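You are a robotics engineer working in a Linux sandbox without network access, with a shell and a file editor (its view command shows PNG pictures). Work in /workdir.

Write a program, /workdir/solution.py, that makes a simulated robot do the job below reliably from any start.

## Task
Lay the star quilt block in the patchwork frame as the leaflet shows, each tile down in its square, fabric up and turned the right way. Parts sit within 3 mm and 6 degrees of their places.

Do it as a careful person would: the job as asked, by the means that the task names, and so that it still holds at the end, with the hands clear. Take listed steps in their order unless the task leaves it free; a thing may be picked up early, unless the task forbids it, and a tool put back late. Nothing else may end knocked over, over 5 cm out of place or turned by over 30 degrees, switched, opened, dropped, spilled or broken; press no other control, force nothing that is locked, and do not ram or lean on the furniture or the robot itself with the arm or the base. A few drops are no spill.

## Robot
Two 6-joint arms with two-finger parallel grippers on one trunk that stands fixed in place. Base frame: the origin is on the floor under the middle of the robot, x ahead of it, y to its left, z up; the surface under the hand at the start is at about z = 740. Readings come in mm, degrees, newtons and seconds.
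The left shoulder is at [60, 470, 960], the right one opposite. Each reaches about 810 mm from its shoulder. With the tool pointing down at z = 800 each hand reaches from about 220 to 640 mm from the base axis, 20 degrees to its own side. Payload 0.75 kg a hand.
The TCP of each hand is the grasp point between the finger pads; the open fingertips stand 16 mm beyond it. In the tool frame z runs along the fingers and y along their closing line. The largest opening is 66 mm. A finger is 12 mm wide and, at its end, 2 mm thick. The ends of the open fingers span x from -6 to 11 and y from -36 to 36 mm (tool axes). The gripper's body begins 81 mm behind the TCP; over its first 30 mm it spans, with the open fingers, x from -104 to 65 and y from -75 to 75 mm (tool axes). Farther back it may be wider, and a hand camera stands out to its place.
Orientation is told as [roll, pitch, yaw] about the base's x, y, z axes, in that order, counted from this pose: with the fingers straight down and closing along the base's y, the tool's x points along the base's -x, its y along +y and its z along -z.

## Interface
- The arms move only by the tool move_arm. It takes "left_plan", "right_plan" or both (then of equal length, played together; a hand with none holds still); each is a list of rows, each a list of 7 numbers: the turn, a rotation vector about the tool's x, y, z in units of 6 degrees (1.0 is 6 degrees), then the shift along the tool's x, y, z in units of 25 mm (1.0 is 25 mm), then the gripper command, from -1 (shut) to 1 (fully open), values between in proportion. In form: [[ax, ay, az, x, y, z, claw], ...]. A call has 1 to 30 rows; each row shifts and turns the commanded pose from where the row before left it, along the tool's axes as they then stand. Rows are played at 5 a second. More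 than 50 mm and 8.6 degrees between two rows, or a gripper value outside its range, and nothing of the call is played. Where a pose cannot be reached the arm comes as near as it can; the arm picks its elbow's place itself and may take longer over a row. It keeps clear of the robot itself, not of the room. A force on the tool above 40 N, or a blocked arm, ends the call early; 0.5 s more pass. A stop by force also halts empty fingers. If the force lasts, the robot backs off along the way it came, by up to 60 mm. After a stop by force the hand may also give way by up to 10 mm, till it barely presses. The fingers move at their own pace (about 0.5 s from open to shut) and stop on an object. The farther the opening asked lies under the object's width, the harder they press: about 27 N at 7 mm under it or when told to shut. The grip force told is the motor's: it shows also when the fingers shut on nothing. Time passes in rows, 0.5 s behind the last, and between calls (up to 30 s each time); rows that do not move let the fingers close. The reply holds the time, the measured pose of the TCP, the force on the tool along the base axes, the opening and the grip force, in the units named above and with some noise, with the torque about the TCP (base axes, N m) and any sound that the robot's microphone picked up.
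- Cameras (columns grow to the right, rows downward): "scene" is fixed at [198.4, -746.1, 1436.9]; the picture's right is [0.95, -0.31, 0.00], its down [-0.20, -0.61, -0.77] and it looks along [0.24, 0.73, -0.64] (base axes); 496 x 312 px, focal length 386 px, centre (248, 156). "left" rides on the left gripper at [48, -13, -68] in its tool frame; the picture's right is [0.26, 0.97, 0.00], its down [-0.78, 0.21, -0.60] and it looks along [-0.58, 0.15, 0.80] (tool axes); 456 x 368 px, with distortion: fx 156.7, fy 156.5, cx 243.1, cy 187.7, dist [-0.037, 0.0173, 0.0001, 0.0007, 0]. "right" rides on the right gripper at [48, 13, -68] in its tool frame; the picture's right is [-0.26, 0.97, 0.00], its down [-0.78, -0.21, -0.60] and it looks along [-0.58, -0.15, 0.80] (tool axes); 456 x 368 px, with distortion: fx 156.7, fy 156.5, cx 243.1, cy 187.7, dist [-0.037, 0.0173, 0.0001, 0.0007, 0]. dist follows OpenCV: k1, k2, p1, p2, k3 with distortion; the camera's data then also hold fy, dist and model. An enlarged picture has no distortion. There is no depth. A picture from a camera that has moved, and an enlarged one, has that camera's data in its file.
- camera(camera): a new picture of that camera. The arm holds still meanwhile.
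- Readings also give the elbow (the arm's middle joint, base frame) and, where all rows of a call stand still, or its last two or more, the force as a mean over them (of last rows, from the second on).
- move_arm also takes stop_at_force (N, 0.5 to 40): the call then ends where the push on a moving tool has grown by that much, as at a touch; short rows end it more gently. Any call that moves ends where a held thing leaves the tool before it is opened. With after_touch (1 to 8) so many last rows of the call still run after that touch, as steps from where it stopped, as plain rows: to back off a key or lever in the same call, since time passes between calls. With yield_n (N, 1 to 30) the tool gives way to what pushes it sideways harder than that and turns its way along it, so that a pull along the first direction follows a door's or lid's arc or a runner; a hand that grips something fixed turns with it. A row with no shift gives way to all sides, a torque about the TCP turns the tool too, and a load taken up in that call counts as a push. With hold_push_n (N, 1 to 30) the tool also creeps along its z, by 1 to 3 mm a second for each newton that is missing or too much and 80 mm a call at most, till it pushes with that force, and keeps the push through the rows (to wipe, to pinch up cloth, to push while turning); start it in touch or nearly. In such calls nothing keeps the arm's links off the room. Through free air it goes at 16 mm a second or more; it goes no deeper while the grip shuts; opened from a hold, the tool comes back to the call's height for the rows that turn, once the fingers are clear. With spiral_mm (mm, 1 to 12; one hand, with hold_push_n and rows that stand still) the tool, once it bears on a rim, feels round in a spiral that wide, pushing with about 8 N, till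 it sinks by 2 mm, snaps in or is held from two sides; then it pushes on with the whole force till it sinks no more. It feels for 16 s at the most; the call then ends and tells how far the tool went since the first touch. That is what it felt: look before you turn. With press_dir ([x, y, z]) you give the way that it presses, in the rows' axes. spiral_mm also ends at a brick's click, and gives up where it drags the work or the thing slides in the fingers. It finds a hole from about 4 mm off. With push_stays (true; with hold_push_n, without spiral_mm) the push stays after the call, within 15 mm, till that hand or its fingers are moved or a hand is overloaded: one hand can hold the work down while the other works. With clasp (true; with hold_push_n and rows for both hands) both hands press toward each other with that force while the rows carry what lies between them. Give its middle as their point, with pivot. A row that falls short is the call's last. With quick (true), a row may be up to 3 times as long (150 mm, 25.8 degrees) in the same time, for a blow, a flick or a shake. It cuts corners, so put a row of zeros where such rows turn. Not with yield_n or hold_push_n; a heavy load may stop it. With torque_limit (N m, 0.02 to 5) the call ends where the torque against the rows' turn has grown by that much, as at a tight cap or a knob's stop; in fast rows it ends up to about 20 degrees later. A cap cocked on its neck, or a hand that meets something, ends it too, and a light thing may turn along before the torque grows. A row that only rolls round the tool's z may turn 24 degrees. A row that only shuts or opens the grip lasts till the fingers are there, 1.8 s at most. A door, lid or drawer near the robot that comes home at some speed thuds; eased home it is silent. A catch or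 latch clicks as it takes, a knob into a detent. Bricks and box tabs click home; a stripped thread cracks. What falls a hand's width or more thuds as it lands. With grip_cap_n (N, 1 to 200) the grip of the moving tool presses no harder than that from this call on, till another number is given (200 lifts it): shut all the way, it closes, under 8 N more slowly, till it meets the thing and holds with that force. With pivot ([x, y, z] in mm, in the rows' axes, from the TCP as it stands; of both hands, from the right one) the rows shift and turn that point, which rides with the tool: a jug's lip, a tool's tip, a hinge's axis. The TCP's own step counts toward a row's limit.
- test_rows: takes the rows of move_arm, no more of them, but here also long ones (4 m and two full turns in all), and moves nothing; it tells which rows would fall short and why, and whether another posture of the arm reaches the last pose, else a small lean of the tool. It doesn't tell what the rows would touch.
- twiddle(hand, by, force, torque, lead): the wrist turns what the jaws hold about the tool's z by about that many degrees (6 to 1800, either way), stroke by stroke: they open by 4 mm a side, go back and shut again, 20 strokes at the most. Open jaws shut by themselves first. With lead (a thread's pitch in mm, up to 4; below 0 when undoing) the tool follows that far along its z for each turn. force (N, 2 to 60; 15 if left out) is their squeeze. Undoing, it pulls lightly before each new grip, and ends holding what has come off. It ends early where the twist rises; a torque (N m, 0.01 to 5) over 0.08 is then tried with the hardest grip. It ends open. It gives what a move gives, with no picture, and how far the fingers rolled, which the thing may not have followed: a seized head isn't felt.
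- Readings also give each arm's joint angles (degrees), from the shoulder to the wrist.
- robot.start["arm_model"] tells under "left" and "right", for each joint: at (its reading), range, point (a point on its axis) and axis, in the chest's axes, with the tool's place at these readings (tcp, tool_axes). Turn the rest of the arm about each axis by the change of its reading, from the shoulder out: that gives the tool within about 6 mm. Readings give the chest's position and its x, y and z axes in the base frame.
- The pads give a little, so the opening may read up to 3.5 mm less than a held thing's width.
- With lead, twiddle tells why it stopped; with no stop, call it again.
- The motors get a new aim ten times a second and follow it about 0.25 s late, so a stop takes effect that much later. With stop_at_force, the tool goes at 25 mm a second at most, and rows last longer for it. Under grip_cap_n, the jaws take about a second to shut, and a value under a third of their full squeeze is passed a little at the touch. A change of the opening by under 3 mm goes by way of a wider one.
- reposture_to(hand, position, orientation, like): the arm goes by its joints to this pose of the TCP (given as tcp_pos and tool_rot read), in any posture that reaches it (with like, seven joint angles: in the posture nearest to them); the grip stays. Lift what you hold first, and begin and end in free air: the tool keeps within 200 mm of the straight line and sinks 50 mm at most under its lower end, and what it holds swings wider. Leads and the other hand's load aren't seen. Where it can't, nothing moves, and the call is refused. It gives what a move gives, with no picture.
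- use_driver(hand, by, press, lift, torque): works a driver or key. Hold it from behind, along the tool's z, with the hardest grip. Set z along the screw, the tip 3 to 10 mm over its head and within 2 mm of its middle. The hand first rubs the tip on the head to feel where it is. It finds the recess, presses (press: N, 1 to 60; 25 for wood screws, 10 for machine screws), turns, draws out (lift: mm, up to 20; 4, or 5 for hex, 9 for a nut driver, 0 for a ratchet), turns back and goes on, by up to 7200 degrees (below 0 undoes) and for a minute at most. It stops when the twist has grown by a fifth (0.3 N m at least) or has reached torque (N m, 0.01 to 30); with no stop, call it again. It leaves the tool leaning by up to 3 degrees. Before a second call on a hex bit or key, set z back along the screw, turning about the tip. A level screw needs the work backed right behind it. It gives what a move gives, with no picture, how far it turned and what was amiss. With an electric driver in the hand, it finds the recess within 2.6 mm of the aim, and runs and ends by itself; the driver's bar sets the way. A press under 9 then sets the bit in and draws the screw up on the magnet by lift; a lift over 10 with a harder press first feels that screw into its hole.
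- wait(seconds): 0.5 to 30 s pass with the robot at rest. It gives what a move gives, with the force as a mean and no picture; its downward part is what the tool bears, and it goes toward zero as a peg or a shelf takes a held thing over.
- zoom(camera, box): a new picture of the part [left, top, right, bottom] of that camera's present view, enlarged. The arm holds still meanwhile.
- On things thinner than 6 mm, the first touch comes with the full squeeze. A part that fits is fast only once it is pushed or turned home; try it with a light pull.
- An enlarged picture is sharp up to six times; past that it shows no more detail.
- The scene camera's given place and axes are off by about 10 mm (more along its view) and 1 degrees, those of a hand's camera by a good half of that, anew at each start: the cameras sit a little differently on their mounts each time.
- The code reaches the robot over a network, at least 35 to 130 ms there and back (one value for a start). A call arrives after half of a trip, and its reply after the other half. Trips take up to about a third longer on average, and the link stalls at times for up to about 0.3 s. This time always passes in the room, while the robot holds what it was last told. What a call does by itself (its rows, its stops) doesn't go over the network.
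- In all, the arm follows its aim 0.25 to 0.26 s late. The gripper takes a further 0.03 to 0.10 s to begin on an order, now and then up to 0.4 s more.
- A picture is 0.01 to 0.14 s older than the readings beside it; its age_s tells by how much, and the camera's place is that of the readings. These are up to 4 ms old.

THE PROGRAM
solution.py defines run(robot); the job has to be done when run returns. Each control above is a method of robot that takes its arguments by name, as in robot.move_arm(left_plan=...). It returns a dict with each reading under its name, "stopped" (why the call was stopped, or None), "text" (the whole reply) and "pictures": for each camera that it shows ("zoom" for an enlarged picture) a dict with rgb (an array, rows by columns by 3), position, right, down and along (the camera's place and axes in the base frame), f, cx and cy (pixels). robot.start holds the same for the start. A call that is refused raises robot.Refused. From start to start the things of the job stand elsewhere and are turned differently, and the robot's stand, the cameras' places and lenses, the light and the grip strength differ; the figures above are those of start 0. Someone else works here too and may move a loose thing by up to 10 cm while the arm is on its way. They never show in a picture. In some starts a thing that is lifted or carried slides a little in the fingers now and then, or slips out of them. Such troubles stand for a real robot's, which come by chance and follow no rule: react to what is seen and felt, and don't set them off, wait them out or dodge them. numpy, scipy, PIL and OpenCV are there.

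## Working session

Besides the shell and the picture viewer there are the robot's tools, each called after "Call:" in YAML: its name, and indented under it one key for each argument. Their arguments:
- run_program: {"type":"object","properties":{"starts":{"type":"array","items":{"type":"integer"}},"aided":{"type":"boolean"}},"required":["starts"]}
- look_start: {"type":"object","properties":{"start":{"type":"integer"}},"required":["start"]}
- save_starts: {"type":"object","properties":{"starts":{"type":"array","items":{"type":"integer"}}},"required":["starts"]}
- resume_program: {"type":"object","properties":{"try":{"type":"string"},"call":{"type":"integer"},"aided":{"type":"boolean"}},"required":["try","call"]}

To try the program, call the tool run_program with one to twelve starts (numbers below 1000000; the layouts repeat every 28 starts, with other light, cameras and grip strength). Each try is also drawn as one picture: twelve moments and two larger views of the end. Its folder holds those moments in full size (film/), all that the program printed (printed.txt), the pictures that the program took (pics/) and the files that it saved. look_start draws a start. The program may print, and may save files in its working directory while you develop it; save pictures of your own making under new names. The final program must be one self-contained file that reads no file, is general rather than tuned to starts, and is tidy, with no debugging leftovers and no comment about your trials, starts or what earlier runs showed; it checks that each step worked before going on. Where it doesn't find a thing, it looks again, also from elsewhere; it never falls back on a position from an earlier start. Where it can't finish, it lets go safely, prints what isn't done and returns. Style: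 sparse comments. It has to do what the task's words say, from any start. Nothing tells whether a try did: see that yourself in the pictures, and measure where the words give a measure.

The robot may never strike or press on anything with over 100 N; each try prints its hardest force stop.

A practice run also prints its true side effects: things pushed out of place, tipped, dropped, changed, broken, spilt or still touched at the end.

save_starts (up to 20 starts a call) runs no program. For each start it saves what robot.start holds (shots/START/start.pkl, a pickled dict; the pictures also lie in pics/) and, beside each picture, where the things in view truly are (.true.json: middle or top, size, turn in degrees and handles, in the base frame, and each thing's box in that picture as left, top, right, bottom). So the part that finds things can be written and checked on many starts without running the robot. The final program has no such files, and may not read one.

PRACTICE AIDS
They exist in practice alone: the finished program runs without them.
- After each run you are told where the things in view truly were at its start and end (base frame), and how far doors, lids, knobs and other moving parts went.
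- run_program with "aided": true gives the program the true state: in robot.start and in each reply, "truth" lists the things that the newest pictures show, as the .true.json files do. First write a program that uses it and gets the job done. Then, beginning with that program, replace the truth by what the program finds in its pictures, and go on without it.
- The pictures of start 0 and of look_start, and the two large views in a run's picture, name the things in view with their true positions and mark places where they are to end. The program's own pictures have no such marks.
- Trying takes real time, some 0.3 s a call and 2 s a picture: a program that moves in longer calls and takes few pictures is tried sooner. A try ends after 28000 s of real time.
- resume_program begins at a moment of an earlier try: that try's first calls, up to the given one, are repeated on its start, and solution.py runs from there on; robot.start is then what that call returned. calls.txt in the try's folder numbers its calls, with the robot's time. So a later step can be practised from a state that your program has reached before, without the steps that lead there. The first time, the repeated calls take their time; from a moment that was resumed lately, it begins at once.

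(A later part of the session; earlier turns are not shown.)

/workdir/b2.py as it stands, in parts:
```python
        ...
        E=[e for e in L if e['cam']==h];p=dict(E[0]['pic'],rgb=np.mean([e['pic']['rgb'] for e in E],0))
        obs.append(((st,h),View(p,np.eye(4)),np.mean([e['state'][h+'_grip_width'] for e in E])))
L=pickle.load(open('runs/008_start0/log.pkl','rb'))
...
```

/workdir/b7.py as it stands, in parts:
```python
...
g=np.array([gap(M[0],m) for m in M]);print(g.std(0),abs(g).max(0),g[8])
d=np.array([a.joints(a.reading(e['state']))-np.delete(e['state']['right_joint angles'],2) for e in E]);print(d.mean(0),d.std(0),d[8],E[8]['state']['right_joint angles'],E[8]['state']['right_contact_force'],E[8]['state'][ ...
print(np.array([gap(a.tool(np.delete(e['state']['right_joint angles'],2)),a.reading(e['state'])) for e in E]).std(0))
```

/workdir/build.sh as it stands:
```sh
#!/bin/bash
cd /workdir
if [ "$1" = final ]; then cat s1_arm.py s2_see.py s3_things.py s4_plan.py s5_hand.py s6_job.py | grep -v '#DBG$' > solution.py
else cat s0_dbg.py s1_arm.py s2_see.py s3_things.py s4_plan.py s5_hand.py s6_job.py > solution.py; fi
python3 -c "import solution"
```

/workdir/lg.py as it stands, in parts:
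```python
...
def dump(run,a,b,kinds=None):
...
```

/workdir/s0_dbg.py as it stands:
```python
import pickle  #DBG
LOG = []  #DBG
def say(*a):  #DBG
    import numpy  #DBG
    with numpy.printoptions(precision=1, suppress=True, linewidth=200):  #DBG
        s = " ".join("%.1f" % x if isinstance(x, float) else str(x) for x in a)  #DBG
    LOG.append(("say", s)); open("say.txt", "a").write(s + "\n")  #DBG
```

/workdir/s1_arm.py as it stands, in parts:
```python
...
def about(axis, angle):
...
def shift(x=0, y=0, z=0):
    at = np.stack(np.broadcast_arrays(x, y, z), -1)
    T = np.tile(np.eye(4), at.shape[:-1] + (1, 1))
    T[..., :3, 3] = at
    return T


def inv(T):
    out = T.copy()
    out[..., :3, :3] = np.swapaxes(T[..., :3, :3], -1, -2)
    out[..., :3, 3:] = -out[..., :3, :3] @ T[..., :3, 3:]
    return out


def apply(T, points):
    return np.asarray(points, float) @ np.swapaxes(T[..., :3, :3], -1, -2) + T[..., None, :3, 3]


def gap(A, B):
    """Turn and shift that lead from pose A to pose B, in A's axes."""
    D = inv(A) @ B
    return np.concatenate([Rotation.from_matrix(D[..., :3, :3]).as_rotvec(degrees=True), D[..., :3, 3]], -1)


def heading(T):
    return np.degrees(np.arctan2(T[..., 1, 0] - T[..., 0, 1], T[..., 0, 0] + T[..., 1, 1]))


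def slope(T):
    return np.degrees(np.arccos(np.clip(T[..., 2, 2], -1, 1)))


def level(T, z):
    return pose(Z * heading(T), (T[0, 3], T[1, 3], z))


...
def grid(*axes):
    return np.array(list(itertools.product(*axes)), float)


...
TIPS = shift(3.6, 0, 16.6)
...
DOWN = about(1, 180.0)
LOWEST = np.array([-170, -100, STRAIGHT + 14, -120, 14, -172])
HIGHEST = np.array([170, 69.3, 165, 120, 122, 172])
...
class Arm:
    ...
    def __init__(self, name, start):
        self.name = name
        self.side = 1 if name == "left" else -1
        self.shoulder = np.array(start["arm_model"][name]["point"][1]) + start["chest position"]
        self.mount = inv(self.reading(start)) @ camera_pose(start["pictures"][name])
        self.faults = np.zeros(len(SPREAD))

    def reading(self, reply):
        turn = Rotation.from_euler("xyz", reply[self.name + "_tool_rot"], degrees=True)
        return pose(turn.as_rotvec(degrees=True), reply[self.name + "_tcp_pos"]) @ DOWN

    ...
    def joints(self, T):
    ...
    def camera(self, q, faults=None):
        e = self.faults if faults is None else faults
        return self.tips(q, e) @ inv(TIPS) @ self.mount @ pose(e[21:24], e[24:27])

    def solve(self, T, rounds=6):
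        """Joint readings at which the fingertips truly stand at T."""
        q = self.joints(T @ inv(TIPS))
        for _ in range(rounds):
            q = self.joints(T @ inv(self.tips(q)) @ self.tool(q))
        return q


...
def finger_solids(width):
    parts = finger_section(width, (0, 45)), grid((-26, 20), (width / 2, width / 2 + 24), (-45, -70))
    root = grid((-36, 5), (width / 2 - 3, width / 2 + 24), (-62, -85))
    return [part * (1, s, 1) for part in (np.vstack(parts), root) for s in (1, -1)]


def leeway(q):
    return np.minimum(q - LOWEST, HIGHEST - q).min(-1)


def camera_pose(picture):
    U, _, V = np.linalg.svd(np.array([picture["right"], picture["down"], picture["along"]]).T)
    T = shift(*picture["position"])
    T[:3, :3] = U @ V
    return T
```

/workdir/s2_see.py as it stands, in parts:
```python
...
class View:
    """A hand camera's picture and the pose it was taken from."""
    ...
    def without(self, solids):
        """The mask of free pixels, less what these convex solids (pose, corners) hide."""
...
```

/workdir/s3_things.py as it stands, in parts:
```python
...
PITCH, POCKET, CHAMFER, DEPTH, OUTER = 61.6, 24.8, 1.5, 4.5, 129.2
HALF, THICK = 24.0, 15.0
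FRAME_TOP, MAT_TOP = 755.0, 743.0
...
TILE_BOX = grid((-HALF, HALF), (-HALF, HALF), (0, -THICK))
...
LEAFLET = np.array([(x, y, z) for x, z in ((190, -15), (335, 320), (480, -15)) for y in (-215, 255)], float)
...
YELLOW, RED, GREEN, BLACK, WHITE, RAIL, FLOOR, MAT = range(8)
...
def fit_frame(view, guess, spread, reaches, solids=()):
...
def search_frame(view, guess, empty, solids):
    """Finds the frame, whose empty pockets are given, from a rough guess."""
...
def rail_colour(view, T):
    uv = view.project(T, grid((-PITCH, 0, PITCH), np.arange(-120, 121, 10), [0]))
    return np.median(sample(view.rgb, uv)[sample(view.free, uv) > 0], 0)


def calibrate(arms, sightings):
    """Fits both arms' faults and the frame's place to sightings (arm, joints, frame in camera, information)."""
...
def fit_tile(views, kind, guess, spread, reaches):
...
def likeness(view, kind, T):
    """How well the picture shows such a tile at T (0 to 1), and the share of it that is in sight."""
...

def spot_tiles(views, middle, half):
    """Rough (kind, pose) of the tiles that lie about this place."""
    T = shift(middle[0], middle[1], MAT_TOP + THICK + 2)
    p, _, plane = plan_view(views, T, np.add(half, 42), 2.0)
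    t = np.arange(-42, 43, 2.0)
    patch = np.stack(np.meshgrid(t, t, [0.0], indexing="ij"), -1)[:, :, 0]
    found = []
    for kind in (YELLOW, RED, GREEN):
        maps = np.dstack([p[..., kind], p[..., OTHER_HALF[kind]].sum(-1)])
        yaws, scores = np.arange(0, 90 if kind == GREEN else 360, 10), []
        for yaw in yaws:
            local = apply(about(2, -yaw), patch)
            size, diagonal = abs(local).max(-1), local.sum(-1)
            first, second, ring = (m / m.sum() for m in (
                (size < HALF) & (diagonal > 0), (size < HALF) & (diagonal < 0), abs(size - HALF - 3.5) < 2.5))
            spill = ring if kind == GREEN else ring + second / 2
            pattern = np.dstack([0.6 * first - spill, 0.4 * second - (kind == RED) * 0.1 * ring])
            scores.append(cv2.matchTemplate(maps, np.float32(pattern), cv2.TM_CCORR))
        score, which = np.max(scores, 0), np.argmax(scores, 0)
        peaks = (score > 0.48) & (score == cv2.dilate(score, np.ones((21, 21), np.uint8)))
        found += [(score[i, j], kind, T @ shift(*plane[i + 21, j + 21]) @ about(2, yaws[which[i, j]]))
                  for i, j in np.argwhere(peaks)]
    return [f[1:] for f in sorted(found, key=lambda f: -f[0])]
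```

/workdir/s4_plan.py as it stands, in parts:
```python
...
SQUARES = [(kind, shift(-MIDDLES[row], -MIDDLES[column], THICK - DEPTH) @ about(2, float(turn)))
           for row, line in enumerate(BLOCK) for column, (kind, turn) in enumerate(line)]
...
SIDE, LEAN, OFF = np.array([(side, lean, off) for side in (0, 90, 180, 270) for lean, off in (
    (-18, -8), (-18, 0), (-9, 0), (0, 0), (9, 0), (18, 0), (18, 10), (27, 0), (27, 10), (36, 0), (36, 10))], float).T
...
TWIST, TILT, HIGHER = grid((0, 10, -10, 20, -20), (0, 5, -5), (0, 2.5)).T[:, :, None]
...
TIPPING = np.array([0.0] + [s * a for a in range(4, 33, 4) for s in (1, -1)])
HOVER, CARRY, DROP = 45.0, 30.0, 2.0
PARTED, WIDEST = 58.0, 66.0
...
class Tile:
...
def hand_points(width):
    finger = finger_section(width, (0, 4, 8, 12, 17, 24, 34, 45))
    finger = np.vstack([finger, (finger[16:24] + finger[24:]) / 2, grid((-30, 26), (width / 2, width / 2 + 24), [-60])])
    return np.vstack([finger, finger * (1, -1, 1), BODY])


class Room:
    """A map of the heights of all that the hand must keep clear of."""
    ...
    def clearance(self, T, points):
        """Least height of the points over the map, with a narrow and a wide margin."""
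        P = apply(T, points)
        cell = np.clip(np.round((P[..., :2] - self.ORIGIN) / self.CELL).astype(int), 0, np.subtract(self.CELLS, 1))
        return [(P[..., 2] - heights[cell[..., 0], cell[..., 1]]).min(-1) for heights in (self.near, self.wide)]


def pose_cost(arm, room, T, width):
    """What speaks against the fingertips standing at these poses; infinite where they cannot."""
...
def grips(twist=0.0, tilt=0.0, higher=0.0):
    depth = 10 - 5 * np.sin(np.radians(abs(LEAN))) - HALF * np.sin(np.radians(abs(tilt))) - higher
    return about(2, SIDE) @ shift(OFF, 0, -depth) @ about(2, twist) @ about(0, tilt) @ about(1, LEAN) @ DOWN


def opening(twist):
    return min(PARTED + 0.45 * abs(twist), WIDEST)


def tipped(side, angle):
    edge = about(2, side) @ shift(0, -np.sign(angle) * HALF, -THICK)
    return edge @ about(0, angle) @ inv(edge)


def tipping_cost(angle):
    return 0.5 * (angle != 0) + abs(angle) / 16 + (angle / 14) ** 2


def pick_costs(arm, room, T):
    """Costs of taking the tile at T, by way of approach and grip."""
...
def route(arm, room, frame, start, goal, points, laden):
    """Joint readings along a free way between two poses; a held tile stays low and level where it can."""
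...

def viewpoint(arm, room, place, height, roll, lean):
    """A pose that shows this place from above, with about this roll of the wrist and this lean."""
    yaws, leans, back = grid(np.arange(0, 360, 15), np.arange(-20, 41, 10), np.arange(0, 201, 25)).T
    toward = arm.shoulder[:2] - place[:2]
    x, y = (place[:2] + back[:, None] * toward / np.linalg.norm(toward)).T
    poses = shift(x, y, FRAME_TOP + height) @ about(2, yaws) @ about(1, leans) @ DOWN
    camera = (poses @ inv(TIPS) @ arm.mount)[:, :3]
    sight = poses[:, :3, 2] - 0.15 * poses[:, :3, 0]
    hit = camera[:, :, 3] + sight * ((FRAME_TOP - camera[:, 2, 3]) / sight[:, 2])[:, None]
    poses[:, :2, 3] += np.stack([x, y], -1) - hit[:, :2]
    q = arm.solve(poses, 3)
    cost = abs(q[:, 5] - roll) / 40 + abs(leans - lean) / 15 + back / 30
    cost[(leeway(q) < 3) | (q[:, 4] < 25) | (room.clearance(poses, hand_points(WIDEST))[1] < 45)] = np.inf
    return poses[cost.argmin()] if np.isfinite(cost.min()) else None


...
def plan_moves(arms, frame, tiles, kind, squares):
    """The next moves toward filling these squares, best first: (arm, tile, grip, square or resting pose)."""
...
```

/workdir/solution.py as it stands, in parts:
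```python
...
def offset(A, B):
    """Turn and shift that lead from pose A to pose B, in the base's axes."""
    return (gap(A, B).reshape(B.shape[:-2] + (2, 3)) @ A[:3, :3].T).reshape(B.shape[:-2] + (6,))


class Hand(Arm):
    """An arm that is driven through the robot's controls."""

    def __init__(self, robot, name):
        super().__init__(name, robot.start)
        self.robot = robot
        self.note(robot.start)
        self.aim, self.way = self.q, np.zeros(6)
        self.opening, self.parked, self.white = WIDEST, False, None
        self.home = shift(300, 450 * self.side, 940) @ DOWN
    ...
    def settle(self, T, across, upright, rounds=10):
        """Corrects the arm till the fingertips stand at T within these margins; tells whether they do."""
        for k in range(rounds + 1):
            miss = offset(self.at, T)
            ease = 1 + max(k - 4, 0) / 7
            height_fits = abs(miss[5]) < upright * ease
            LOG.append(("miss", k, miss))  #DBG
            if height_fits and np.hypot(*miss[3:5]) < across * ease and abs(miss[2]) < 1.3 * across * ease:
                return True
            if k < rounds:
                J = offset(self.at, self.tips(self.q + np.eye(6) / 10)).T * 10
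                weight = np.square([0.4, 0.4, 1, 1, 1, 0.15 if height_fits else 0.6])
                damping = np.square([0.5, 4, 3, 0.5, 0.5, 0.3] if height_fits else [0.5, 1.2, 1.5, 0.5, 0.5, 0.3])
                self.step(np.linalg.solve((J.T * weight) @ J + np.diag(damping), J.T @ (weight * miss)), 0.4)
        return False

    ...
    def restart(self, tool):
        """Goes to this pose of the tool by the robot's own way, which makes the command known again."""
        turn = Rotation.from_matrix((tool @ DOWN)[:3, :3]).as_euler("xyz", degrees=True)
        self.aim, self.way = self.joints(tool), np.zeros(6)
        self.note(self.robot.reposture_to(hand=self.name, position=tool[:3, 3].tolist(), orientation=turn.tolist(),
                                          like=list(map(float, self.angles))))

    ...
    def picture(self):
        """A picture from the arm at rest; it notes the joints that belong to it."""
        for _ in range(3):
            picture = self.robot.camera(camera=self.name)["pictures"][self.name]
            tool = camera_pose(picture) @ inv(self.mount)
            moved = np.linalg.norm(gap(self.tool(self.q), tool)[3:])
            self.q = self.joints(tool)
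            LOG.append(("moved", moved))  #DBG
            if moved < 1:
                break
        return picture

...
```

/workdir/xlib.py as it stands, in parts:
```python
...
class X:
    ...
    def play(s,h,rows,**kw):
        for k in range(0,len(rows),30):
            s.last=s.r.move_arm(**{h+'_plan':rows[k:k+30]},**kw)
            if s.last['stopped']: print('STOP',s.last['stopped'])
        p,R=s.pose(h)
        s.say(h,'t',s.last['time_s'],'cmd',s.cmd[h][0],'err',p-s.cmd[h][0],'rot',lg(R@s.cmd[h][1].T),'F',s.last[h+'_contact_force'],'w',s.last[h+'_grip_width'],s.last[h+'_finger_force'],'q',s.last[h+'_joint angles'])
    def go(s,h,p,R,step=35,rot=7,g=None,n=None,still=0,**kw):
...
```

View /workdir/v/a.png

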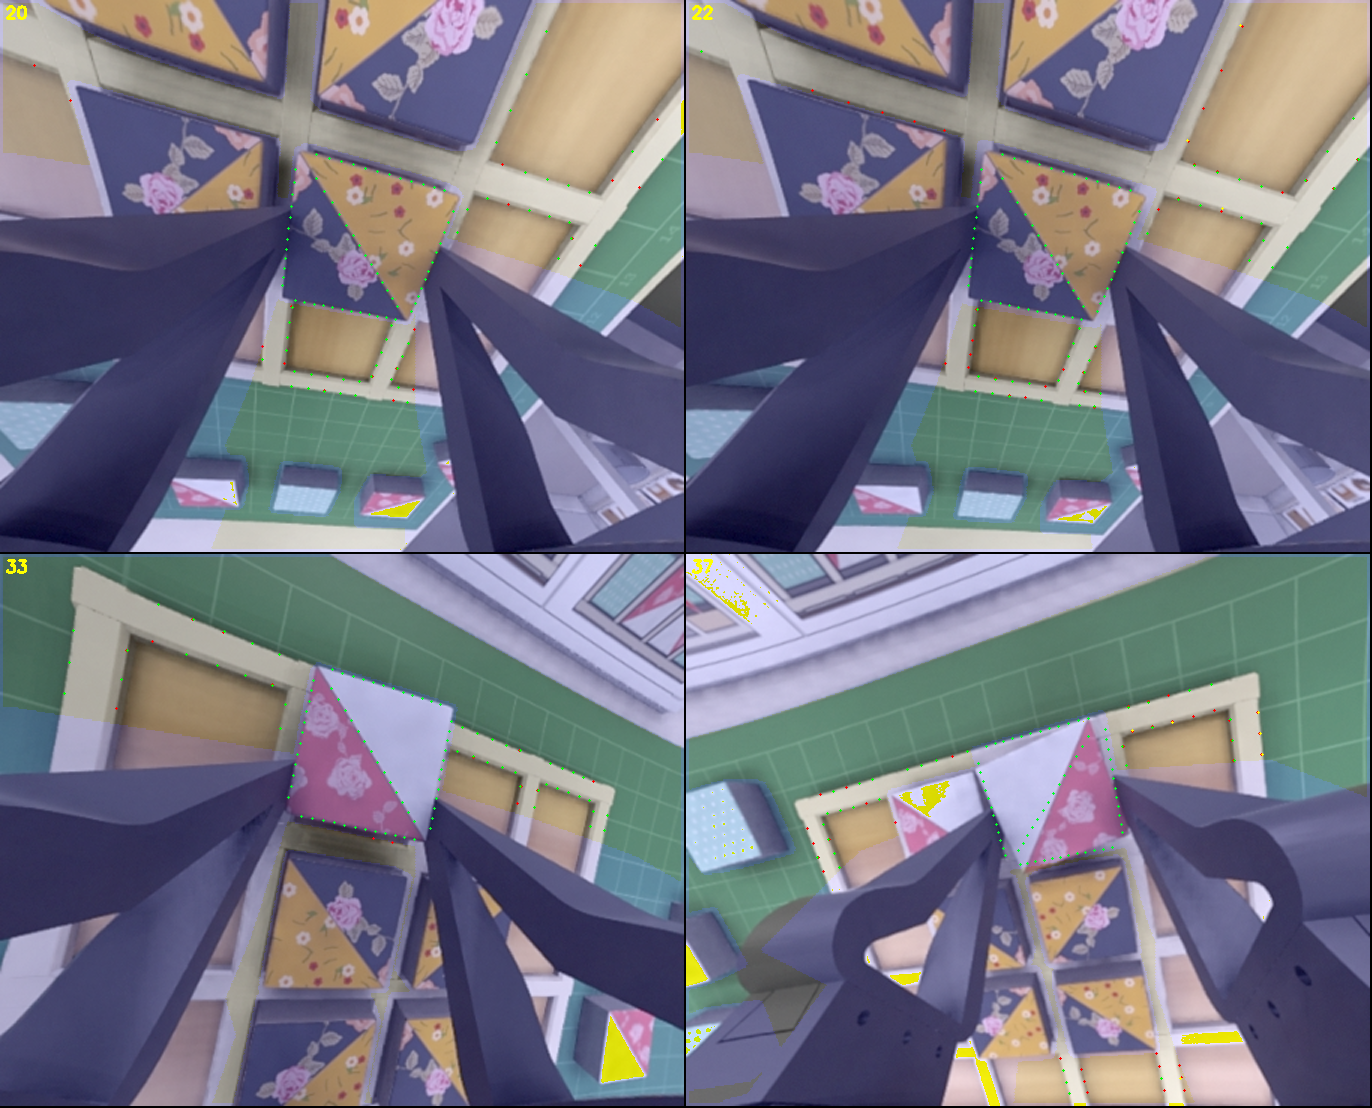

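```bash
cd /workdir && cat > s5_hand.py <<'E'
# ---------------------------------------------------------------- moving

# How far each joint's command must lead its reading: against gravity, and against friction.
LEAD = np.array([0, -1.25, -0.3, 0, -0.2, 0])
FRICTION = np.array([0.15, 0.95, 0.55, 0.25, 0.35, 0.3])
ROW = np.array([6, 6, 6, 25, 25, 25])


class Stopped(Exception):
    """A motion ended before its time, or the tile left the fingers."""


def offset(A, B):
    """Turn and shift that lead from pose A to pose B, in the base's axes."""
    return (gap(A, B).reshape(B.shape[:-2] + (2, 3)) @ A[:3, :3].T).reshape(B.shape[:-2] + (6,))


class Hand(Arm):
    """An arm that is driven through the robot's controls."""

    def __init__(self, robot, name):
        super().__init__(name, robot.start)
        self.robot = robot
        self.opening, self.holding, self.parked, self.white = WIDEST, False, False, None
        self.note(robot.start)
        self.aim, self.way = self.q, np.zeros(6)
        self.home = shift(300, 450 * self.side, 940) @ DOWN

    def note(self, reply):
        self.q = self.joints(self.reading(reply))
        self.width, self.angles = reply[self.name + "_grip_width"], reply[self.name + "_joint angles"]
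        LOG.append(("note", self.name, reply["time_s"], self.q, getattr(self, "aim", None), self.width, reply[self.name + "_contact_force"], reply[self.name + "_finger_force"], reply.get("stopped"), reply.get("text", "")[-300:]))  #DBG
        if reply.get("stopped") or (self.holding and self.width < 40):
            self.holding = False
            raise Stopped(reply.get("stopped"))

    @property
    def at(self):
        return self.tips(self.q)

    def send(self, steps):
        rows = [[*map(float, step / ROW), 2 * self.opening / WIDEST - 1] for step in steps]
        self.parked = False
        for k in range(0, len(rows), 30):
            self.note(self.robot.move_arm(**{self.name + "_plan": rows[k:k + 30]}))

    def play(self, *legs):
        """Leads the command along these paths of the joints, and lets the arm come to rest."""
        rows = []
        for leg in legs:
            path = np.clip(np.vstack([self.aim, leg]), LOWEST - 2.5, HIGHEST + (2, 0.6, 2, 2, 2, 2))
            turns, shifts = np.linalg.norm(gap(self.tool(path[:-1]), self.tool(path[1:])).reshape(-1, 2, 3), axis=2).T
            effort = np.r_[0, np.cumsum(np.max([turns / 7, shifts / 28, abs(np.diff(path, axis=0)).max(1) / 9], 0))]
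            ticks = np.linspace(0, effort[-1], int(effort[-1]) + 2)
            poses = self.tool(np.stack([np.interp(ticks, effort, joint) for joint in path.T], -1))
            rows += list(gap(poses[:-1], poses[1:]))
            self.aim = path[-1]
        self.send(rows + [np.zeros(6)] * 3)

    def travel(self, path):
        aims = []
        for before, q in zip([self.q, *path], path):
            self.way = np.where(abs(q - before) > 0.02, np.sign(q - before), self.way)
            aims.append(q + LEAD + FRICTION * self.way)
        self.play(aims)

    def kicked(self, dq):
        """The command from which the joints can turn by dq: those that change their way get a start."""
        turned = (np.sign(dq) != self.way) & (abs(dq) > FRICTION / 4)
        self.way = np.where(turned, np.sign(dq), self.way)
        lead = self.aim - self.q + 0.7 * turned * self.way * FRICTION
        return self.q + np.clip(lead, LEAD - 2 * FRICTION - 1, LEAD + 2 * FRICTION + 1)

    def slide(self, T):
        """A short, nearly straight move."""
        dq = self.solve(T) - self.q
        start = self.kicked(dq)
        if abs(dq[1]) > 0.3:
            start[1] = self.q[1] + LEAD[1] + FRICTION[1] * np.sign(dq[1])
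        self.play(start, start + dq / 2, start + dq)

    def settle(self, T, across, upright, rounds=10):
        """Corrects the arm till the fingertips stand at T within these margins; tells whether they do."""
        for k in range(rounds + 1):
            miss = offset(self.at, T)
            ease = 1 + max(k - 3, 0) / 8
            height_fits = abs(miss[5]) < upright * ease
            LOG.append(("miss", k, miss))  #DBG
            if height_fits and np.hypot(*miss[3:5]) < across * ease and abs(miss[2]) < 1.3 * across * ease:
                return True
            if k < rounds:
                J = offset(self.at, self.tips(self.q + np.eye(6) / 10)).T * 10
                weight = np.square([0.4, 0.4, 1, 1, 1, 0.15 if height_fits else 0.6])
                damping = np.square([0.5, 4, 3, 0.5, 0.5, 0.3] if height_fits else [0.5, 1.2, 1.5, 0.5, 0.5, 0.3])
                dq = np.linalg.solve((J.T * weight) @ J + np.diag(damping), J.T @ (weight * miss))
                self.play(self.kicked(dq) + dq)
        return False

    def rise(self, height):
        goal = shift(z=height) @ self.at
        for _ in range(3):
            if goal[2, 3] - self.at[2, 3] > 6:
                self.slide(goal)

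    def grip(self, opening):
        self.opening, self.holding = opening, False
        self.send(np.zeros((3, 6)))

    def restart(self, tool):
        """Goes to this pose of the tool by the robot's own way, which makes the command known again."""
        turn = Rotation.from_matrix((tool @ DOWN)[:3, :3]).as_euler("xyz", degrees=True)
        self.aim, self.way = self.joints(tool), np.zeros(6)
        self.note(self.robot.reposture_to(hand=self.name, position=tool[:3, 3].tolist(), orientation=turn.tolist(),
                                          like=list(map(float, self.angles))))

    def recover(self):
        """Backs away upward after a stop."""
        self.send([np.r_[0, 0, 0, 22 * self.tool(self.q)[2, :3]]] * 3)
        self.restart(self.tool(np.clip(self.q, LOWEST + 2, HIGHEST - 2)))

    def picture(self):
        """A picture from the arm at rest; it notes the joints that belong to it."""
        for _ in range(3):
            picture = self.robot.camera(camera=self.name)["pictures"][self.name]
            tool = camera_pose(picture) @ inv(self.mount)
            moved = np.linalg.norm(gap(self.tool(self.q), tool)[3:])
            self.q = self.joints(tool)
            LOG.append(("moved", moved))  #DBG
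            if moved < 1.2:
                break
        return picture

    def find_mount(self):
        self.note(self.robot.wait(seconds=3))
        self.mount = inv(self.tool(self.q)) @ camera_pose(self.robot.camera(camera=self.name)["pictures"][self.name])


E
cat > s6_job.py <<'E'
# ---------------------------------------------------------------- the job

# Views of the work: place from the frame's middle (ahead, to the arm's side), height, wrist roll and lean.
SURVEY = ((-50, 20, 150, 30, 10), (-60, 60, 80, 90, 0), (0, 40, 90, 150, 25), (40, 0, 80, 100, 30),
          (-70, -20, 50, 20, -10), (0, 60, 60, -30, 20), (-40, 40, 110, -80, 0), (30, 0, 70, -120, 35),
          (-50, 50, 60, -160, 10), (70, 200, 130, -100, 20), (-70, 200, 130, -50, 0), (0, 270, 150, 0, 10))
HUNT = grid((-130, -20, 100), (30, 190, 330))
WORK_AREA = shift(480, 30, FRAME_TOP)
POCKETS = np.array([seat[:2, 3] for _, seat in SQUARES])


def distance(A, B):
    return np.linalg.norm(A[:3, 3] - B[:3, 3])


def clear_views(views, kind, T):
    return sorted((v for v in views if likeness(v, kind, T)[1] > 0.8), key=lambda v: distance(v.T, T))[:3]


def measure(views, kind, T, tilt):
    """The pose of a tile that is thought to lie at T; None if the views show no such tile there."""
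    fit = fit_tile(views, kind, T, (tilt, tilt, 10, 10, 10, tilt), (5, 5, 3, 2, 1.5))
    score = max(likeness(view, kind, fit.T)[0] for view in views)
    LOG.append(("measure", kind, T, fit.T, fit.share, score, len(views), distance(views[0].T, T)))  #DBG
    if fit.share < 0.45 or score < 0.4 or distance(fit.T, T) > 30:
        return None
    return level(fit.T, fit.T[2, 3]) if slope(fit.T) < 1 + 1.5 * np.hypot(*fit.doubt[:2]) < 8 else fit.T


class Job:
    def __init__(self, robot):
        self.hands = [Hand(robot, name) for name in ("left", "right")]
        self.hand = self.hands[0]
        self.frame, self.tiles = WORK_AREA, []
        self.taken = None

    def room(self, but=None):
        return Room(self.frame, [tile for tile in self.tiles if tile is not but])

    def seat(self, square):
        return self.frame @ SQUARES[square][1]

    def empty(self):
        return [s for s in range(len(SQUARES)) if all(tile.square != s for tile in self.tiles)]

    def way_to(self, hand, start, goal, tile=None, hold=None):
        points = hand_points(WIDEST) if tile is None else np.vstack([hand_points(2 * HALF), apply(inv(hold), TILE_BOX)])
        return route(hand, self.room(tile), self.frame, start, goal, points, tile is not None)

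    def go(self, goal, tile=None, hold=None):
        path = self.way_to(self.hand, self.hand.at, goal, tile, hold)
        if path is not None:
            self.hand.travel(path)
        return path is not None

    def go_to_see(self, place, height, roll, lean, apart=None):
        goal = viewpoint(self.hand, self.room(), place, height, roll, lean, apart)
        return goal is not None and self.go(goal)

    def park(self):
        hand = self.hand
        if not hand.parked and not self.go(hand.home):
            hand.rise(60)
            hand.restart(hand.home @ inv(TIPS))
        hand.parked = True

    def use(self, hand):
        if hand is not self.hand:
            self.park()
            self.hand = hand

    def view(self, hand, q, picture, width=WIDEST):
        white = np.percentile(picture["rgb"], 88, (0, 1)) if hand.white is None else hand.white
        view = View(picture, hand.camera(q), white)
        view.free = view.without([(hand.tips(q), solid) for solid in finger_solids(width)] + [(self.frame, LEAFLET)])
        return view

    def look(self, tag=""):
        hand = self.hand
        picture = hand.picture()
        LOG.append(("look", tag, hand.name, hand.q, hand.width, picture, hand.faults, hand.mount, hand.white, self.frame, [(t.kind, t.T, t.square) for t in self.tiles], hand.shoulder))  #DBG
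        return self.view(hand, hand.q, picture, hand.width)

    def survey(self):
        """Finds the frame, the arms' faults and the tiles from many views."""
        shots, sightings = [], []
        for hand in self.hands:
            hand.restart(hand.home @ inv(TIPS))
            hand.find_mount()
            hand.parked = True
        for hand in self.hands:
            self.use(hand)
            whites = []
            for ahead, aside, height, roll, lean in SURVEY:
                if not self.go_to_see(self.frame[:2, 3] + (ahead, hand.side * aside), height, -hand.side * roll, lean):
                    continue
                picture = hand.picture()
                shots.append((hand, hand.q, picture))
                view = self.view(*shots[-1])
                if len(whites) < 5:
                    fit = search_frame(view, self.frame, POCKETS, [])
                else:
                    fit = fit_frame(view, self.frame, (4, 4, 4, 15, 15, 15), (14, 9, 6, 4, 2, 2))
                LOG.append(("survey", hand.name, hand.q, picture, hand.mount, fit.T, fit.count, fit.share))  #DBG
                if fit.count > 100 and fit.share > 0.5:
                    sightings.append((hand, hand.q, inv(view.T) @ fit.T, fit.information))
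                    whites.append(rail_colour(view, fit.T))
                    hand.white = np.median(whites, 0)
                    self.frame, _ = calibrate(self.hands, sightings)
        sightings = []
        for hand, q, picture in shots:
            view = self.view(hand, q, picture)
            fit = fit_frame(view, self.frame, (2, 2, 2, 6, 6, 6), (6, 4, 2, 2))
            if fit.count > 80 and fit.share > 0.5:
                sightings.append((hand, q, inv(view.T) @ fit.T, fit.information))
        self.frame, misses = calibrate(self.hands, sightings)
        say("frame", self.frame[:2, 3], len(shots), len(misses), np.median(misses), misses.max())  #DBG
        self.take_stock([self.view(*shot) for shot in shots], self.frame[:2, 3], (260, 460))
        say("tiles", np.bincount([t.kind for t in self.tiles]))  #DBG

    def take_stock(self, views, middle, half, heights=(MAT_TOP,)):
        """Brings the list of loose tiles about this place up to date."""
        for tile in list(self.tiles):
            clear = clear_views(views, tile.kind, tile.T)
            if clear and tile.square is None and (abs(tile.T[:2, 3] - middle) <= half).all():
                T = measure(clear, tile.kind, tile.T, 1.5 if slope(tile.T) < 1 else 8)
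                if T is None:
                    say("gone", tile.kind, tile.T[:3, 3])  #DBG
                    self.tiles.remove(tile)
                else:
                    tile.T = T

        def new(kind, T):
            return all(distance(T, t.T) > (36 if t.kind == kind else 14) for t in self.tiles)

        for kind, T in (found for height in heights for found in spot_tiles(views, middle, half, height)):
            clear = clear_views(views, kind, T) if new(kind, T) else []
            T = measure(clear, kind, T, 8) if clear else None
            if T is not None and new(kind, T):
                self.tiles.append(Tile(kind, T))
                say("new" if len(views) > 5 else "found", kind, T[:3, 3], heading(T), slope(T))  #DBG

    def hunt(self, kind):
        """Looks over the table, nearest first, till all tiles of this kind are known."""
        here = self.hand.at[:2, 3]
        places = [(hand, self.frame[:2, 3] + p * (1, hand.side)) for hand in self.hands for p in HUNT]
        places.sort(key=lambda p: np.linalg.norm(p[1] - here) + 150 * (p[0] is not self.hand))
        for hand, place in [(self.hand, here)] + places:
            if sum(t.kind == kind for t in self.tiles) >= sum(k == kind for k, _ in SQUARES):
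                return
            self.use(hand)
            if self.go_to_see(place, 110, hand.q[5], 10):
                self.take_stock([self.look("hunt")], place, (140, 140), (MAT_TOP, MAT_TOP + 20))

    def check_frame(self, view):
        """Measures anew where the frame lies, as it slides easily."""
        solids = [(tile.T, TILE_BOX) for tile in self.tiles]
        guess = level(self.frame, FRAME_TOP)
        fit = loose = fit_frame(view, guess, (0.25, 0.25, 2, 4, 4, 1), (6, 4, 2, 1.5), solids)
        moved = gap(guess, fit.T)
        if np.hypot(*moved[3:5]) < 2 and abs(moved[2]) < 1:
            fit = fit_frame(view, guess, (0.15, 0.15, 0.12, 0.25, 0.25, 0.4), (2, 1.5), solids)
        LOG.append(("frame", self.frame, fit.T, fit.count, fit.share, fit.doubt, loose.T))  #DBG
        if fit.count < 20 or fit.share < 0.45:
            say("frame not seen", fit.count, fit.share)  #DBG
            return False
        self.frame = fit.T
        for tile in self.tiles:
            if tile.square is not None:
                tile.T = self.seat(tile.square)
        return True

    def approach(self, hand, tile, grip):
        """The best hold for this grip on the tile and the opening that it needs, or None."""
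        costs = pick_costs(hand, self.room(tile), tile.T)[:, grip]
        way = costs.argmin()
        return (grips(TWIST, TILT, HIGHER)[way, grip], opening(TWIST[way, 0])) if np.isfinite(costs[way]) else None

    def release_pose(self, hand, tile, hold, goal):
        """Where the held tile is best let go, for a square or a resting pose; None if out of reach."""
        if np.ndim(goal):
            turn = np.array([0.0, 10, -10, 20, -20])
            poses, cost = goal @ about(2, turn), abs(turn) / 10
        else:
            turn, side, angle = grid(range(0, 360 if tile.kind == GREEN else 90, 90), (0, 90), TIPPING).T
            poses = shift(z=DEPTH + DROP) @ self.seat(goal) @ about(2, turn) @ tipped(side, angle)
            cost = tipping_cost(angle)
        cost = cost + pose_cost(hand, self.room(tile), poses @ hold, PARTED)
        return poses[cost.argmin()] if np.isfinite(cost.min()) else None

    def possible(self, hand, tile, grip, goal):
        take = self.approach(hand, tile, grip)
        release = take and self.release_pose(hand, tile, take[0], goal)
        if release is None:
            return False
        over = shift(z=HOVER) @ tile.T @ take[0]
        return (self.way_to(hand, hand.at if hand is self.hand else hand.home, over) is not None
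                and self.way_to(hand, over, shift(z=CARRY) @ release @ take[0], tile, take[0]) is not None)

    def pick(self, tile, grip):
        """Takes the tile up and gives the fingertips' pose in its axes; None if the hand holds nothing."""
        hand, planned = self.hand, tile.T
        hold, hand.opening = self.approach(hand, tile, grip)
        if not self.go(shift(z=HOVER) @ tile.T @ hold):
            return None
        hand.slide(shift(z=26) @ tile.T @ hold)
        self.take_stock([self.look("pick")], planned[:2, 3], (90, 90))
        take = self.approach(hand, tile, grip) if tile in self.tiles and distance(tile.T, planned) < 10 else None
        if take is not None:
            hold, hand.opening = take
            hand.slide(shift(z=16) @ tile.T @ hold)
            if hand.settle(shift(z=16) @ tile.T @ hold, 2, 4):
                hand.slide(shift(z=1) @ tile.T @ hold)
                if hand.settle(tile.T @ hold, 1.8, 1.8):
                    hold = inv(tile.T) @ hand.at
                    hand.grip(0)
                    hand.holding = abs(hand.width - 2 * HALF - 1) < 5.5
        say("pick", hand.name, tile.kind, planned[:2, 3], SIDE[grip], LEAN[grip], OFF[grip], gap(grips()[grip], hold), "w", hand.width, hand.holding)  #DBG
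        if hand.holding:
            self.taken = tile
        else:
            tile.failures += 1
            hand.grip(PARTED)
        hand.rise(tile.T[2, 3] + HOVER - 8 - hand.at[2, 3])
        return hold if hand.holding else None

    def measure_hold(self, view, tile, hold):
        """The fingertips' pose in the held tile's axes, as the picture shows it; None if it shows no tile."""
        bare = copy.copy(view)
        bare.free = np.ones_like(view.free)
        tips = self.hand.at
        spread = (3, 8, 6, 8, 2, 4) if abs(hold[1, 1]) > abs(hold[0, 1]) else (8, 3, 6, 2, 8, 4)
        for slid, swung in grid((0, 8, -8), (0, 15, -15)):
            guess = tips @ shift(slid) @ about(1, swung) @ inv(hold)
            fit = fit_tile([bare], tile.kind, guess, spread, (7, 4, 2, 1.5, 1))
            score = likeness(bare, tile.kind, fit.T)[0]
            LOG.append(("hold", hold, inv(fit.T) @ tips, fit.share, score, fit.doubt))  #DBG
            if fit.share > 0.5 and score > 0.4:
                return inv(fit.T) @ tips
        return None

    def lay(self, tile, hold, goal):
        """Carries the held tile to a square or resting pose; tells whether it can be let go there."""
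        hand = self.hand
        release = self.release_pose(hand, tile, hold, goal)
        if release is None or not self.go(shift(z=CARRY) @ release @ hold, tile, hold):
            return False
        hand.slide(shift(z=18) @ release @ hold)
        for attempt in range(7):
            view = self.look("lay%d" % attempt)
            hold = self.measure_hold(view, tile, hold)
            if hold is None:
                return False
            tile.T = hand.at @ inv(hold)
            if not np.ndim(goal):
                self.check_frame(view)
            release = self.release_pose(hand, tile, hold, goal)
            if release is None:
                return False
            miss = offset(tile.T, release)
            say("  lay", attempt, "tip %.0f" % slope(release), miss)  #DBG
            if abs(miss[3:5]).max() + 0.3 * abs(miss[2]) < 2.0 * np.ndim(goal) + 1.1 + attempt / 8 and abs(miss[5]) < 3.5:
                return True
            if miss[5] < -6 or np.hypot(*miss[3:5]) > 5 or abs(miss[:3]).max() > 4:
                hand.slide(shift(z=10) @ release @ hold)
                hand.settle(shift(z=10) @ release @ hold, 2, 4, 3)
                hand.slide(shift(z=1) @ release @ hold)
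            hand.settle(release @ hold, 2 if np.ndim(goal) else 0.7, 2.5)
        return False

    def move(self, tile, grip, goal):
        """Takes a tile to a square or resting pose, or else back to where it was."""
        hand = self.hand
        hold = self.pick(tile, grip)
        if hold is None:
            return
        origin = tile.T
        laid = self.lay(tile, hold, goal)
        if not laid:
            say("put back")  #DBG
            tile.T, tile.failures = origin, tile.failures + 1
            hand.rise(FRAME_TOP + HOVER - hand.at[2, 3])
            if self.go(shift(z=HOVER) @ origin @ hold, tile, hold):
                hand.slide(shift(z=6) @ origin @ hold)
                hand.settle(shift(z=3) @ origin @ hold, 2, 2.5)
        hand.grip(PARTED)
        self.taken = None
        hand.rise(HOVER)
        if laid and np.ndim(goal):
            tile.T, tile.restings = level(tile.T, MAT_TOP + THICK), tile.restings + 1
        elif laid:
            self.check_seat(tile, goal)

    def frame_view(self, tag):
        """A view whose pose is given in the frame's axes."""
        view = self.look(tag)
        self.check_frame(view)
        view.T = inv(self.frame) @ view.T
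        return view

    def check_seat(self, tile, square):
        """Looks from two sides whether the tile lies down in its square."""
        seat, hand = SQUARES[square][1], self.hand
        tile.T = self.seat(square)
        views = [self.frame_view("seat")]
        if self.go_to_see(tile.T[:2, 3], 55, hand.q[5], 10, hand.camera(hand.q)):
            views.append(self.frame_view("seat2"))
        fit = fit_tile(views, tile.kind, seat, (6, 6, 10, 10, 10, 6), (5, 3, 2, 1.5))
        score = max(likeness(view, tile.kind, fit.T)[0] for view in views)
        miss = gap(seat, fit.T)
        good = fit.share > 0.45 and score > 0.4
        say("  seat", square, miss, "%.2f %.2f" % (fit.share, score), fit.doubt[:2], len(views))  #DBG
        tile.T = self.frame @ fit.T
        if good and abs(miss[3:5]).max() < 2 and miss[5] < 2.2 and np.hypot(*miss[:2]) < 3:
            tile.T, tile.square = self.seat(square), square
        elif good:
            say("  NOT SEATED")  #DBG
            tile.failures += 1
        else:
            say("  NOT SEEN")  #DBG
            self.tiles.remove(tile)

    def advance(self, kind, squares):
        """Makes the best move toward filling these squares; tells whether there was one."""
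        for hand, tile, grip, goal in plan_moves(self.hands, self.frame, self.tiles, kind, squares):
            if self.possible(hand, tile, grip, goal):
                self.use(hand)
                self.move(tile, grip, goal)
                return True
        return False

    def recover(self):
        hand = self.hand
        if self.taken:
            self.tiles.remove(self.taken)
            self.taken = None
        hand.grip(PARTED)
        hand.recover()

    def work(self):
        self.survey()
        for _ in range(36):
            empty = self.empty()
            if not empty:
                break
            kind = min(SQUARES[s][0] for s in empty)
            try:
                self.hunt(kind)
                if not self.advance(kind, [s for s in empty if SQUARES[s][0] == kind]):
                    say("NO MOVE", kind, empty)  #DBG
                    break
            except Stopped as stop:
                say("STOP", stop, self.hand.at[:3, 3], self.hand.width)  #DBG
                self.recover()
        self.park()
        print("empty", self.empty())


def run(robot):
    try:  #DBG
        Job(robot).work()
    finally:  #DBG
        pickle.dump(LOG, open("log.pkl", "wb"))  #DBG
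E
cat > sub.py <<'E'
def sub(f,a,b):
    s=open(f).read();assert s.count(a)==1,(f,a,s.count(a));open(f,'w').write(s.replace(a,b))
E
python3 - <<'E'
from sub import sub
sub('s3_things.py','''def spot_tiles(views, middle, half):
    """Rough (kind, pose) of the tiles that lie about this place."""
    T = shift(middle[0], middle[1], MAT_TOP + THICK + 2)''','''def spot_tiles(views, middle, half, height):
    """Rough (kind, pose) of the tiles that lie about this place and on this height."""
    T = shift(middle[0], middle[1], height + THICK + 1)''')
sub('s4_plan.py','''def viewpoint(arm, room, place, height, roll, lean):
    """A pose that shows this place from above, with about this roll of the wrist and this lean."""''','''def viewpoint(arm, room, place, height, roll, lean, apart):
    """A pose that shows this place with about this wrist roll and lean, if asked well apart from another view."""''')
sub('s4_plan.py','''    cost[(leeway(q) < 3) | (q[:, 4] < 25) | (room.clearance(poses, hand_points(WIDEST))[1] < 45)] = np.inf''','''    if apart is not None:
        cost += np.maximum(70 - np.linalg.norm((arm.camera(q) - apart)[:, :2, 3], axis=1), 0) / 5
    cost[(leeway(q) < 3) | (q[:, 4] < 25) | (room.clearance(poses, hand_points(WIDEST))[1] < 35)] = np.inf''')
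E
./build.sh
```

```text
(no output)
```

Call:
run_program:
  starts: [0,1]

```text
start 0: the program ran to its end; ended at 910 s after 578 calls; force stops 0; side effects: none; picture: runs/016_start0/film.png
truly, at the start (base frame, mm): yellow and black patch tile middle [525.0, 160.0, 750.0], turned -180.0 degrees; red and white patch tile middle [357.0, -209.0, 750.0], turned -78.0 degrees; red and white patch tile middle [507.0, -382.0, 750.0], turned 89.0 degrees; green dotted patch tile middle [340.0, -327.0, 750.0], turned 24.0 degrees; yellow and black patch tile middle [445.0, 160.0, 750.0], turned -90.0 degrees; red and white patch tile middle [445.0, -220.0, 750.0], turned 93.0 degrees; red and white patch tile middle [525.0, 242.0, 750.0], turned -176.0 degrees; green dotted patch tile middle [445.0, 242.0, 750.0], turned 88.0 degrees; yellow and black patch tile middle [605.0, -220.0, 750.0], turned 0.0 degrees; red and white patch tile middle [365.0, 242.0, 750.0], turned 89.0 degrees; red and white patch tile middle [668.0, -311.0, 750.0], turned 14.0 degrees; green dotted patch tile middle [605.0, 160.0, 750.0], turned 92.0 degrees; yellow and black patch tile middle [525.0, -220.0, 750.0], turned 177.0 degrees; red and white patch tile middle [607.0, 284.0, 750.0], turned -176.0 degrees; red and white patch tile middle [320.0, 164.0, 750.0], turned -141.0 degrees; green dotted patch tile middle [525.0, -302.0, 750.0], turned 3.0 degrees
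truly, at the end (base frame, mm): yellow and black patch tile middle [512.0, 2.0, 758.0], turned 90.0 degrees; red and white patch tile middle [512.0, -122.0, 758.0], turned 180.0 degrees; red and white patch tile middle [390.0, -60.0, 758.0], turned 90.0 degrees; green dotted patch tile middle [574.0, -121.0, 758.0], turned -90.0 degrees; yellow and black patch tile middle [451.0, 1.0, 758.0], turned -180.0 degrees; red and white patch tile middle [451.0, -121.0, 758.0], turned -90.0 degrees; red and white patch tile middle [451.0, 62.0, 758.0], turned 0.0 degrees; green dotted patch tile middle [389.0, 62.0, 758.0], turned 90.0 degrees; yellow and black patch tile middle [513.0, -60.0, 758.0], turned 0.0 degrees; red and white patch tile middle [389.0, 1.0, 758.0], turned -180.0 degrees; red and white patch tile middle [574.0, -60.0, 758.0], turned 0.0 degrees; green dotted patch tile middle [573.0, 62.0, 758.0], turned 90.0 degrees; yellow and black patch tile middle [451.0, -60.0, 758.0], turned -90.0 degrees; red and white patch tile middle [573.0, 1.0, 758.0], turned -90.0 degrees; red and white patch tile middle [512.0, 62.0, 758.0], turned 90.0 degrees; green dotted patch tile middle [390.0, -121.0, 758.0], turned 0.0 degrees
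empty []

start 1: the program ran to its end; ended at 1046 s after 694 calls; force stops 0; side effects: none; picture: runs/016_start1/film.png
truly, at the start (base frame, mm): yellow and black patch tile middle [575.0, 210.0, 750.0], turned -180.0 degrees; red and white patch tile middle [394.0, -184.0, 750.0], turned 106.0 degrees; red and white patch tile middle [446.0, -336.0, 750.0], turned -99.0 degrees; green dotted patch tile middle [415.0, -252.0, 750.0], turned 2.0 degrees; yellow and black patch tile middle [492.0, 230.0, 750.0], turned 25.0 degrees; red and white patch tile middle [497.0, -178.0, 750.0], turned -167.0 degrees; red and white patch tile middle [574.0, 305.0, 750.0], turned -113.0 degrees; green dotted patch tile middle [490.0, 322.0, 750.0], turned 28.0 degrees; yellow and black patch tile middle [655.0, -170.0, 750.0], turned 0.0 degrees; red and white patch tile middle [373.0, 305.0, 750.0], turned -96.0 degrees; red and white patch tile middle [684.0, -262.0, 750.0], turned 8.0 degrees; green dotted patch tile middle [655.0, 210.0, 750.0], turned 92.0 degrees; yellow and black patch tile middle [575.0, -170.0, 750.0], turned 177.0 degrees; red and white patch tile middle [655.0, 292.0, 750.0], turned 180.0 degrees; red and white patch tile middle [393.0, 225.0, 750.0], turned 127.0 degrees; green dotted patch tile middle [574.0, -267.0, 750.0], turned -41.0 degrees
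truly, at the end (base frame, mm): yellow and black patch tile middle [499.0, -12.0, 758.0], turned -90.0 degrees; red and white patch tile middle [437.0, -13.0, 758.0], turned 89.0 degrees; red and white patch tile middle [498.0, -74.0, 758.0], turned -91.0 degrees; green dotted patch tile middle [415.0, -252.0, 750.0], turned 2.0 degrees; yellow and black patch tile middle [560.0, 48.0, 758.0], turned 89.0 degrees; red and white patch tile middle [559.0, -75.0, 758.0], turned 180.0 degrees; red and white patch tile middle [499.0, 109.0, 758.0], turned 0.0 degrees; green dotted patch tile middle [490.0, 322.0, 750.0], turned 28.0 degrees; yellow and black patch tile middle [560.0, -13.0, 758.0], turned -1.0 degrees; red and white patch tile middle [438.0, 49.0, 758.0], turned 180.0 degrees; red and white patch tile middle [621.0, -14.0, 758.0], turned -1.0 degrees; green dotted patch tile middle [655.0, 210.0, 750.0], turned 92.0 degrees; yellow and black patch tile middle [499.0, 48.0, 758.0], turned 180.0 degrees; red and white patch tile middle [561.0, 109.0, 758.0], turned 89.0 degrees; red and white patch tile middle [622.0, 48.0, 758.0], turned -90.0 degrees; green dotted patch tile middle [574.0, -267.0, 750.0], turned -41.0 degrees
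empty [0, 2, 3, 12, 15]
```

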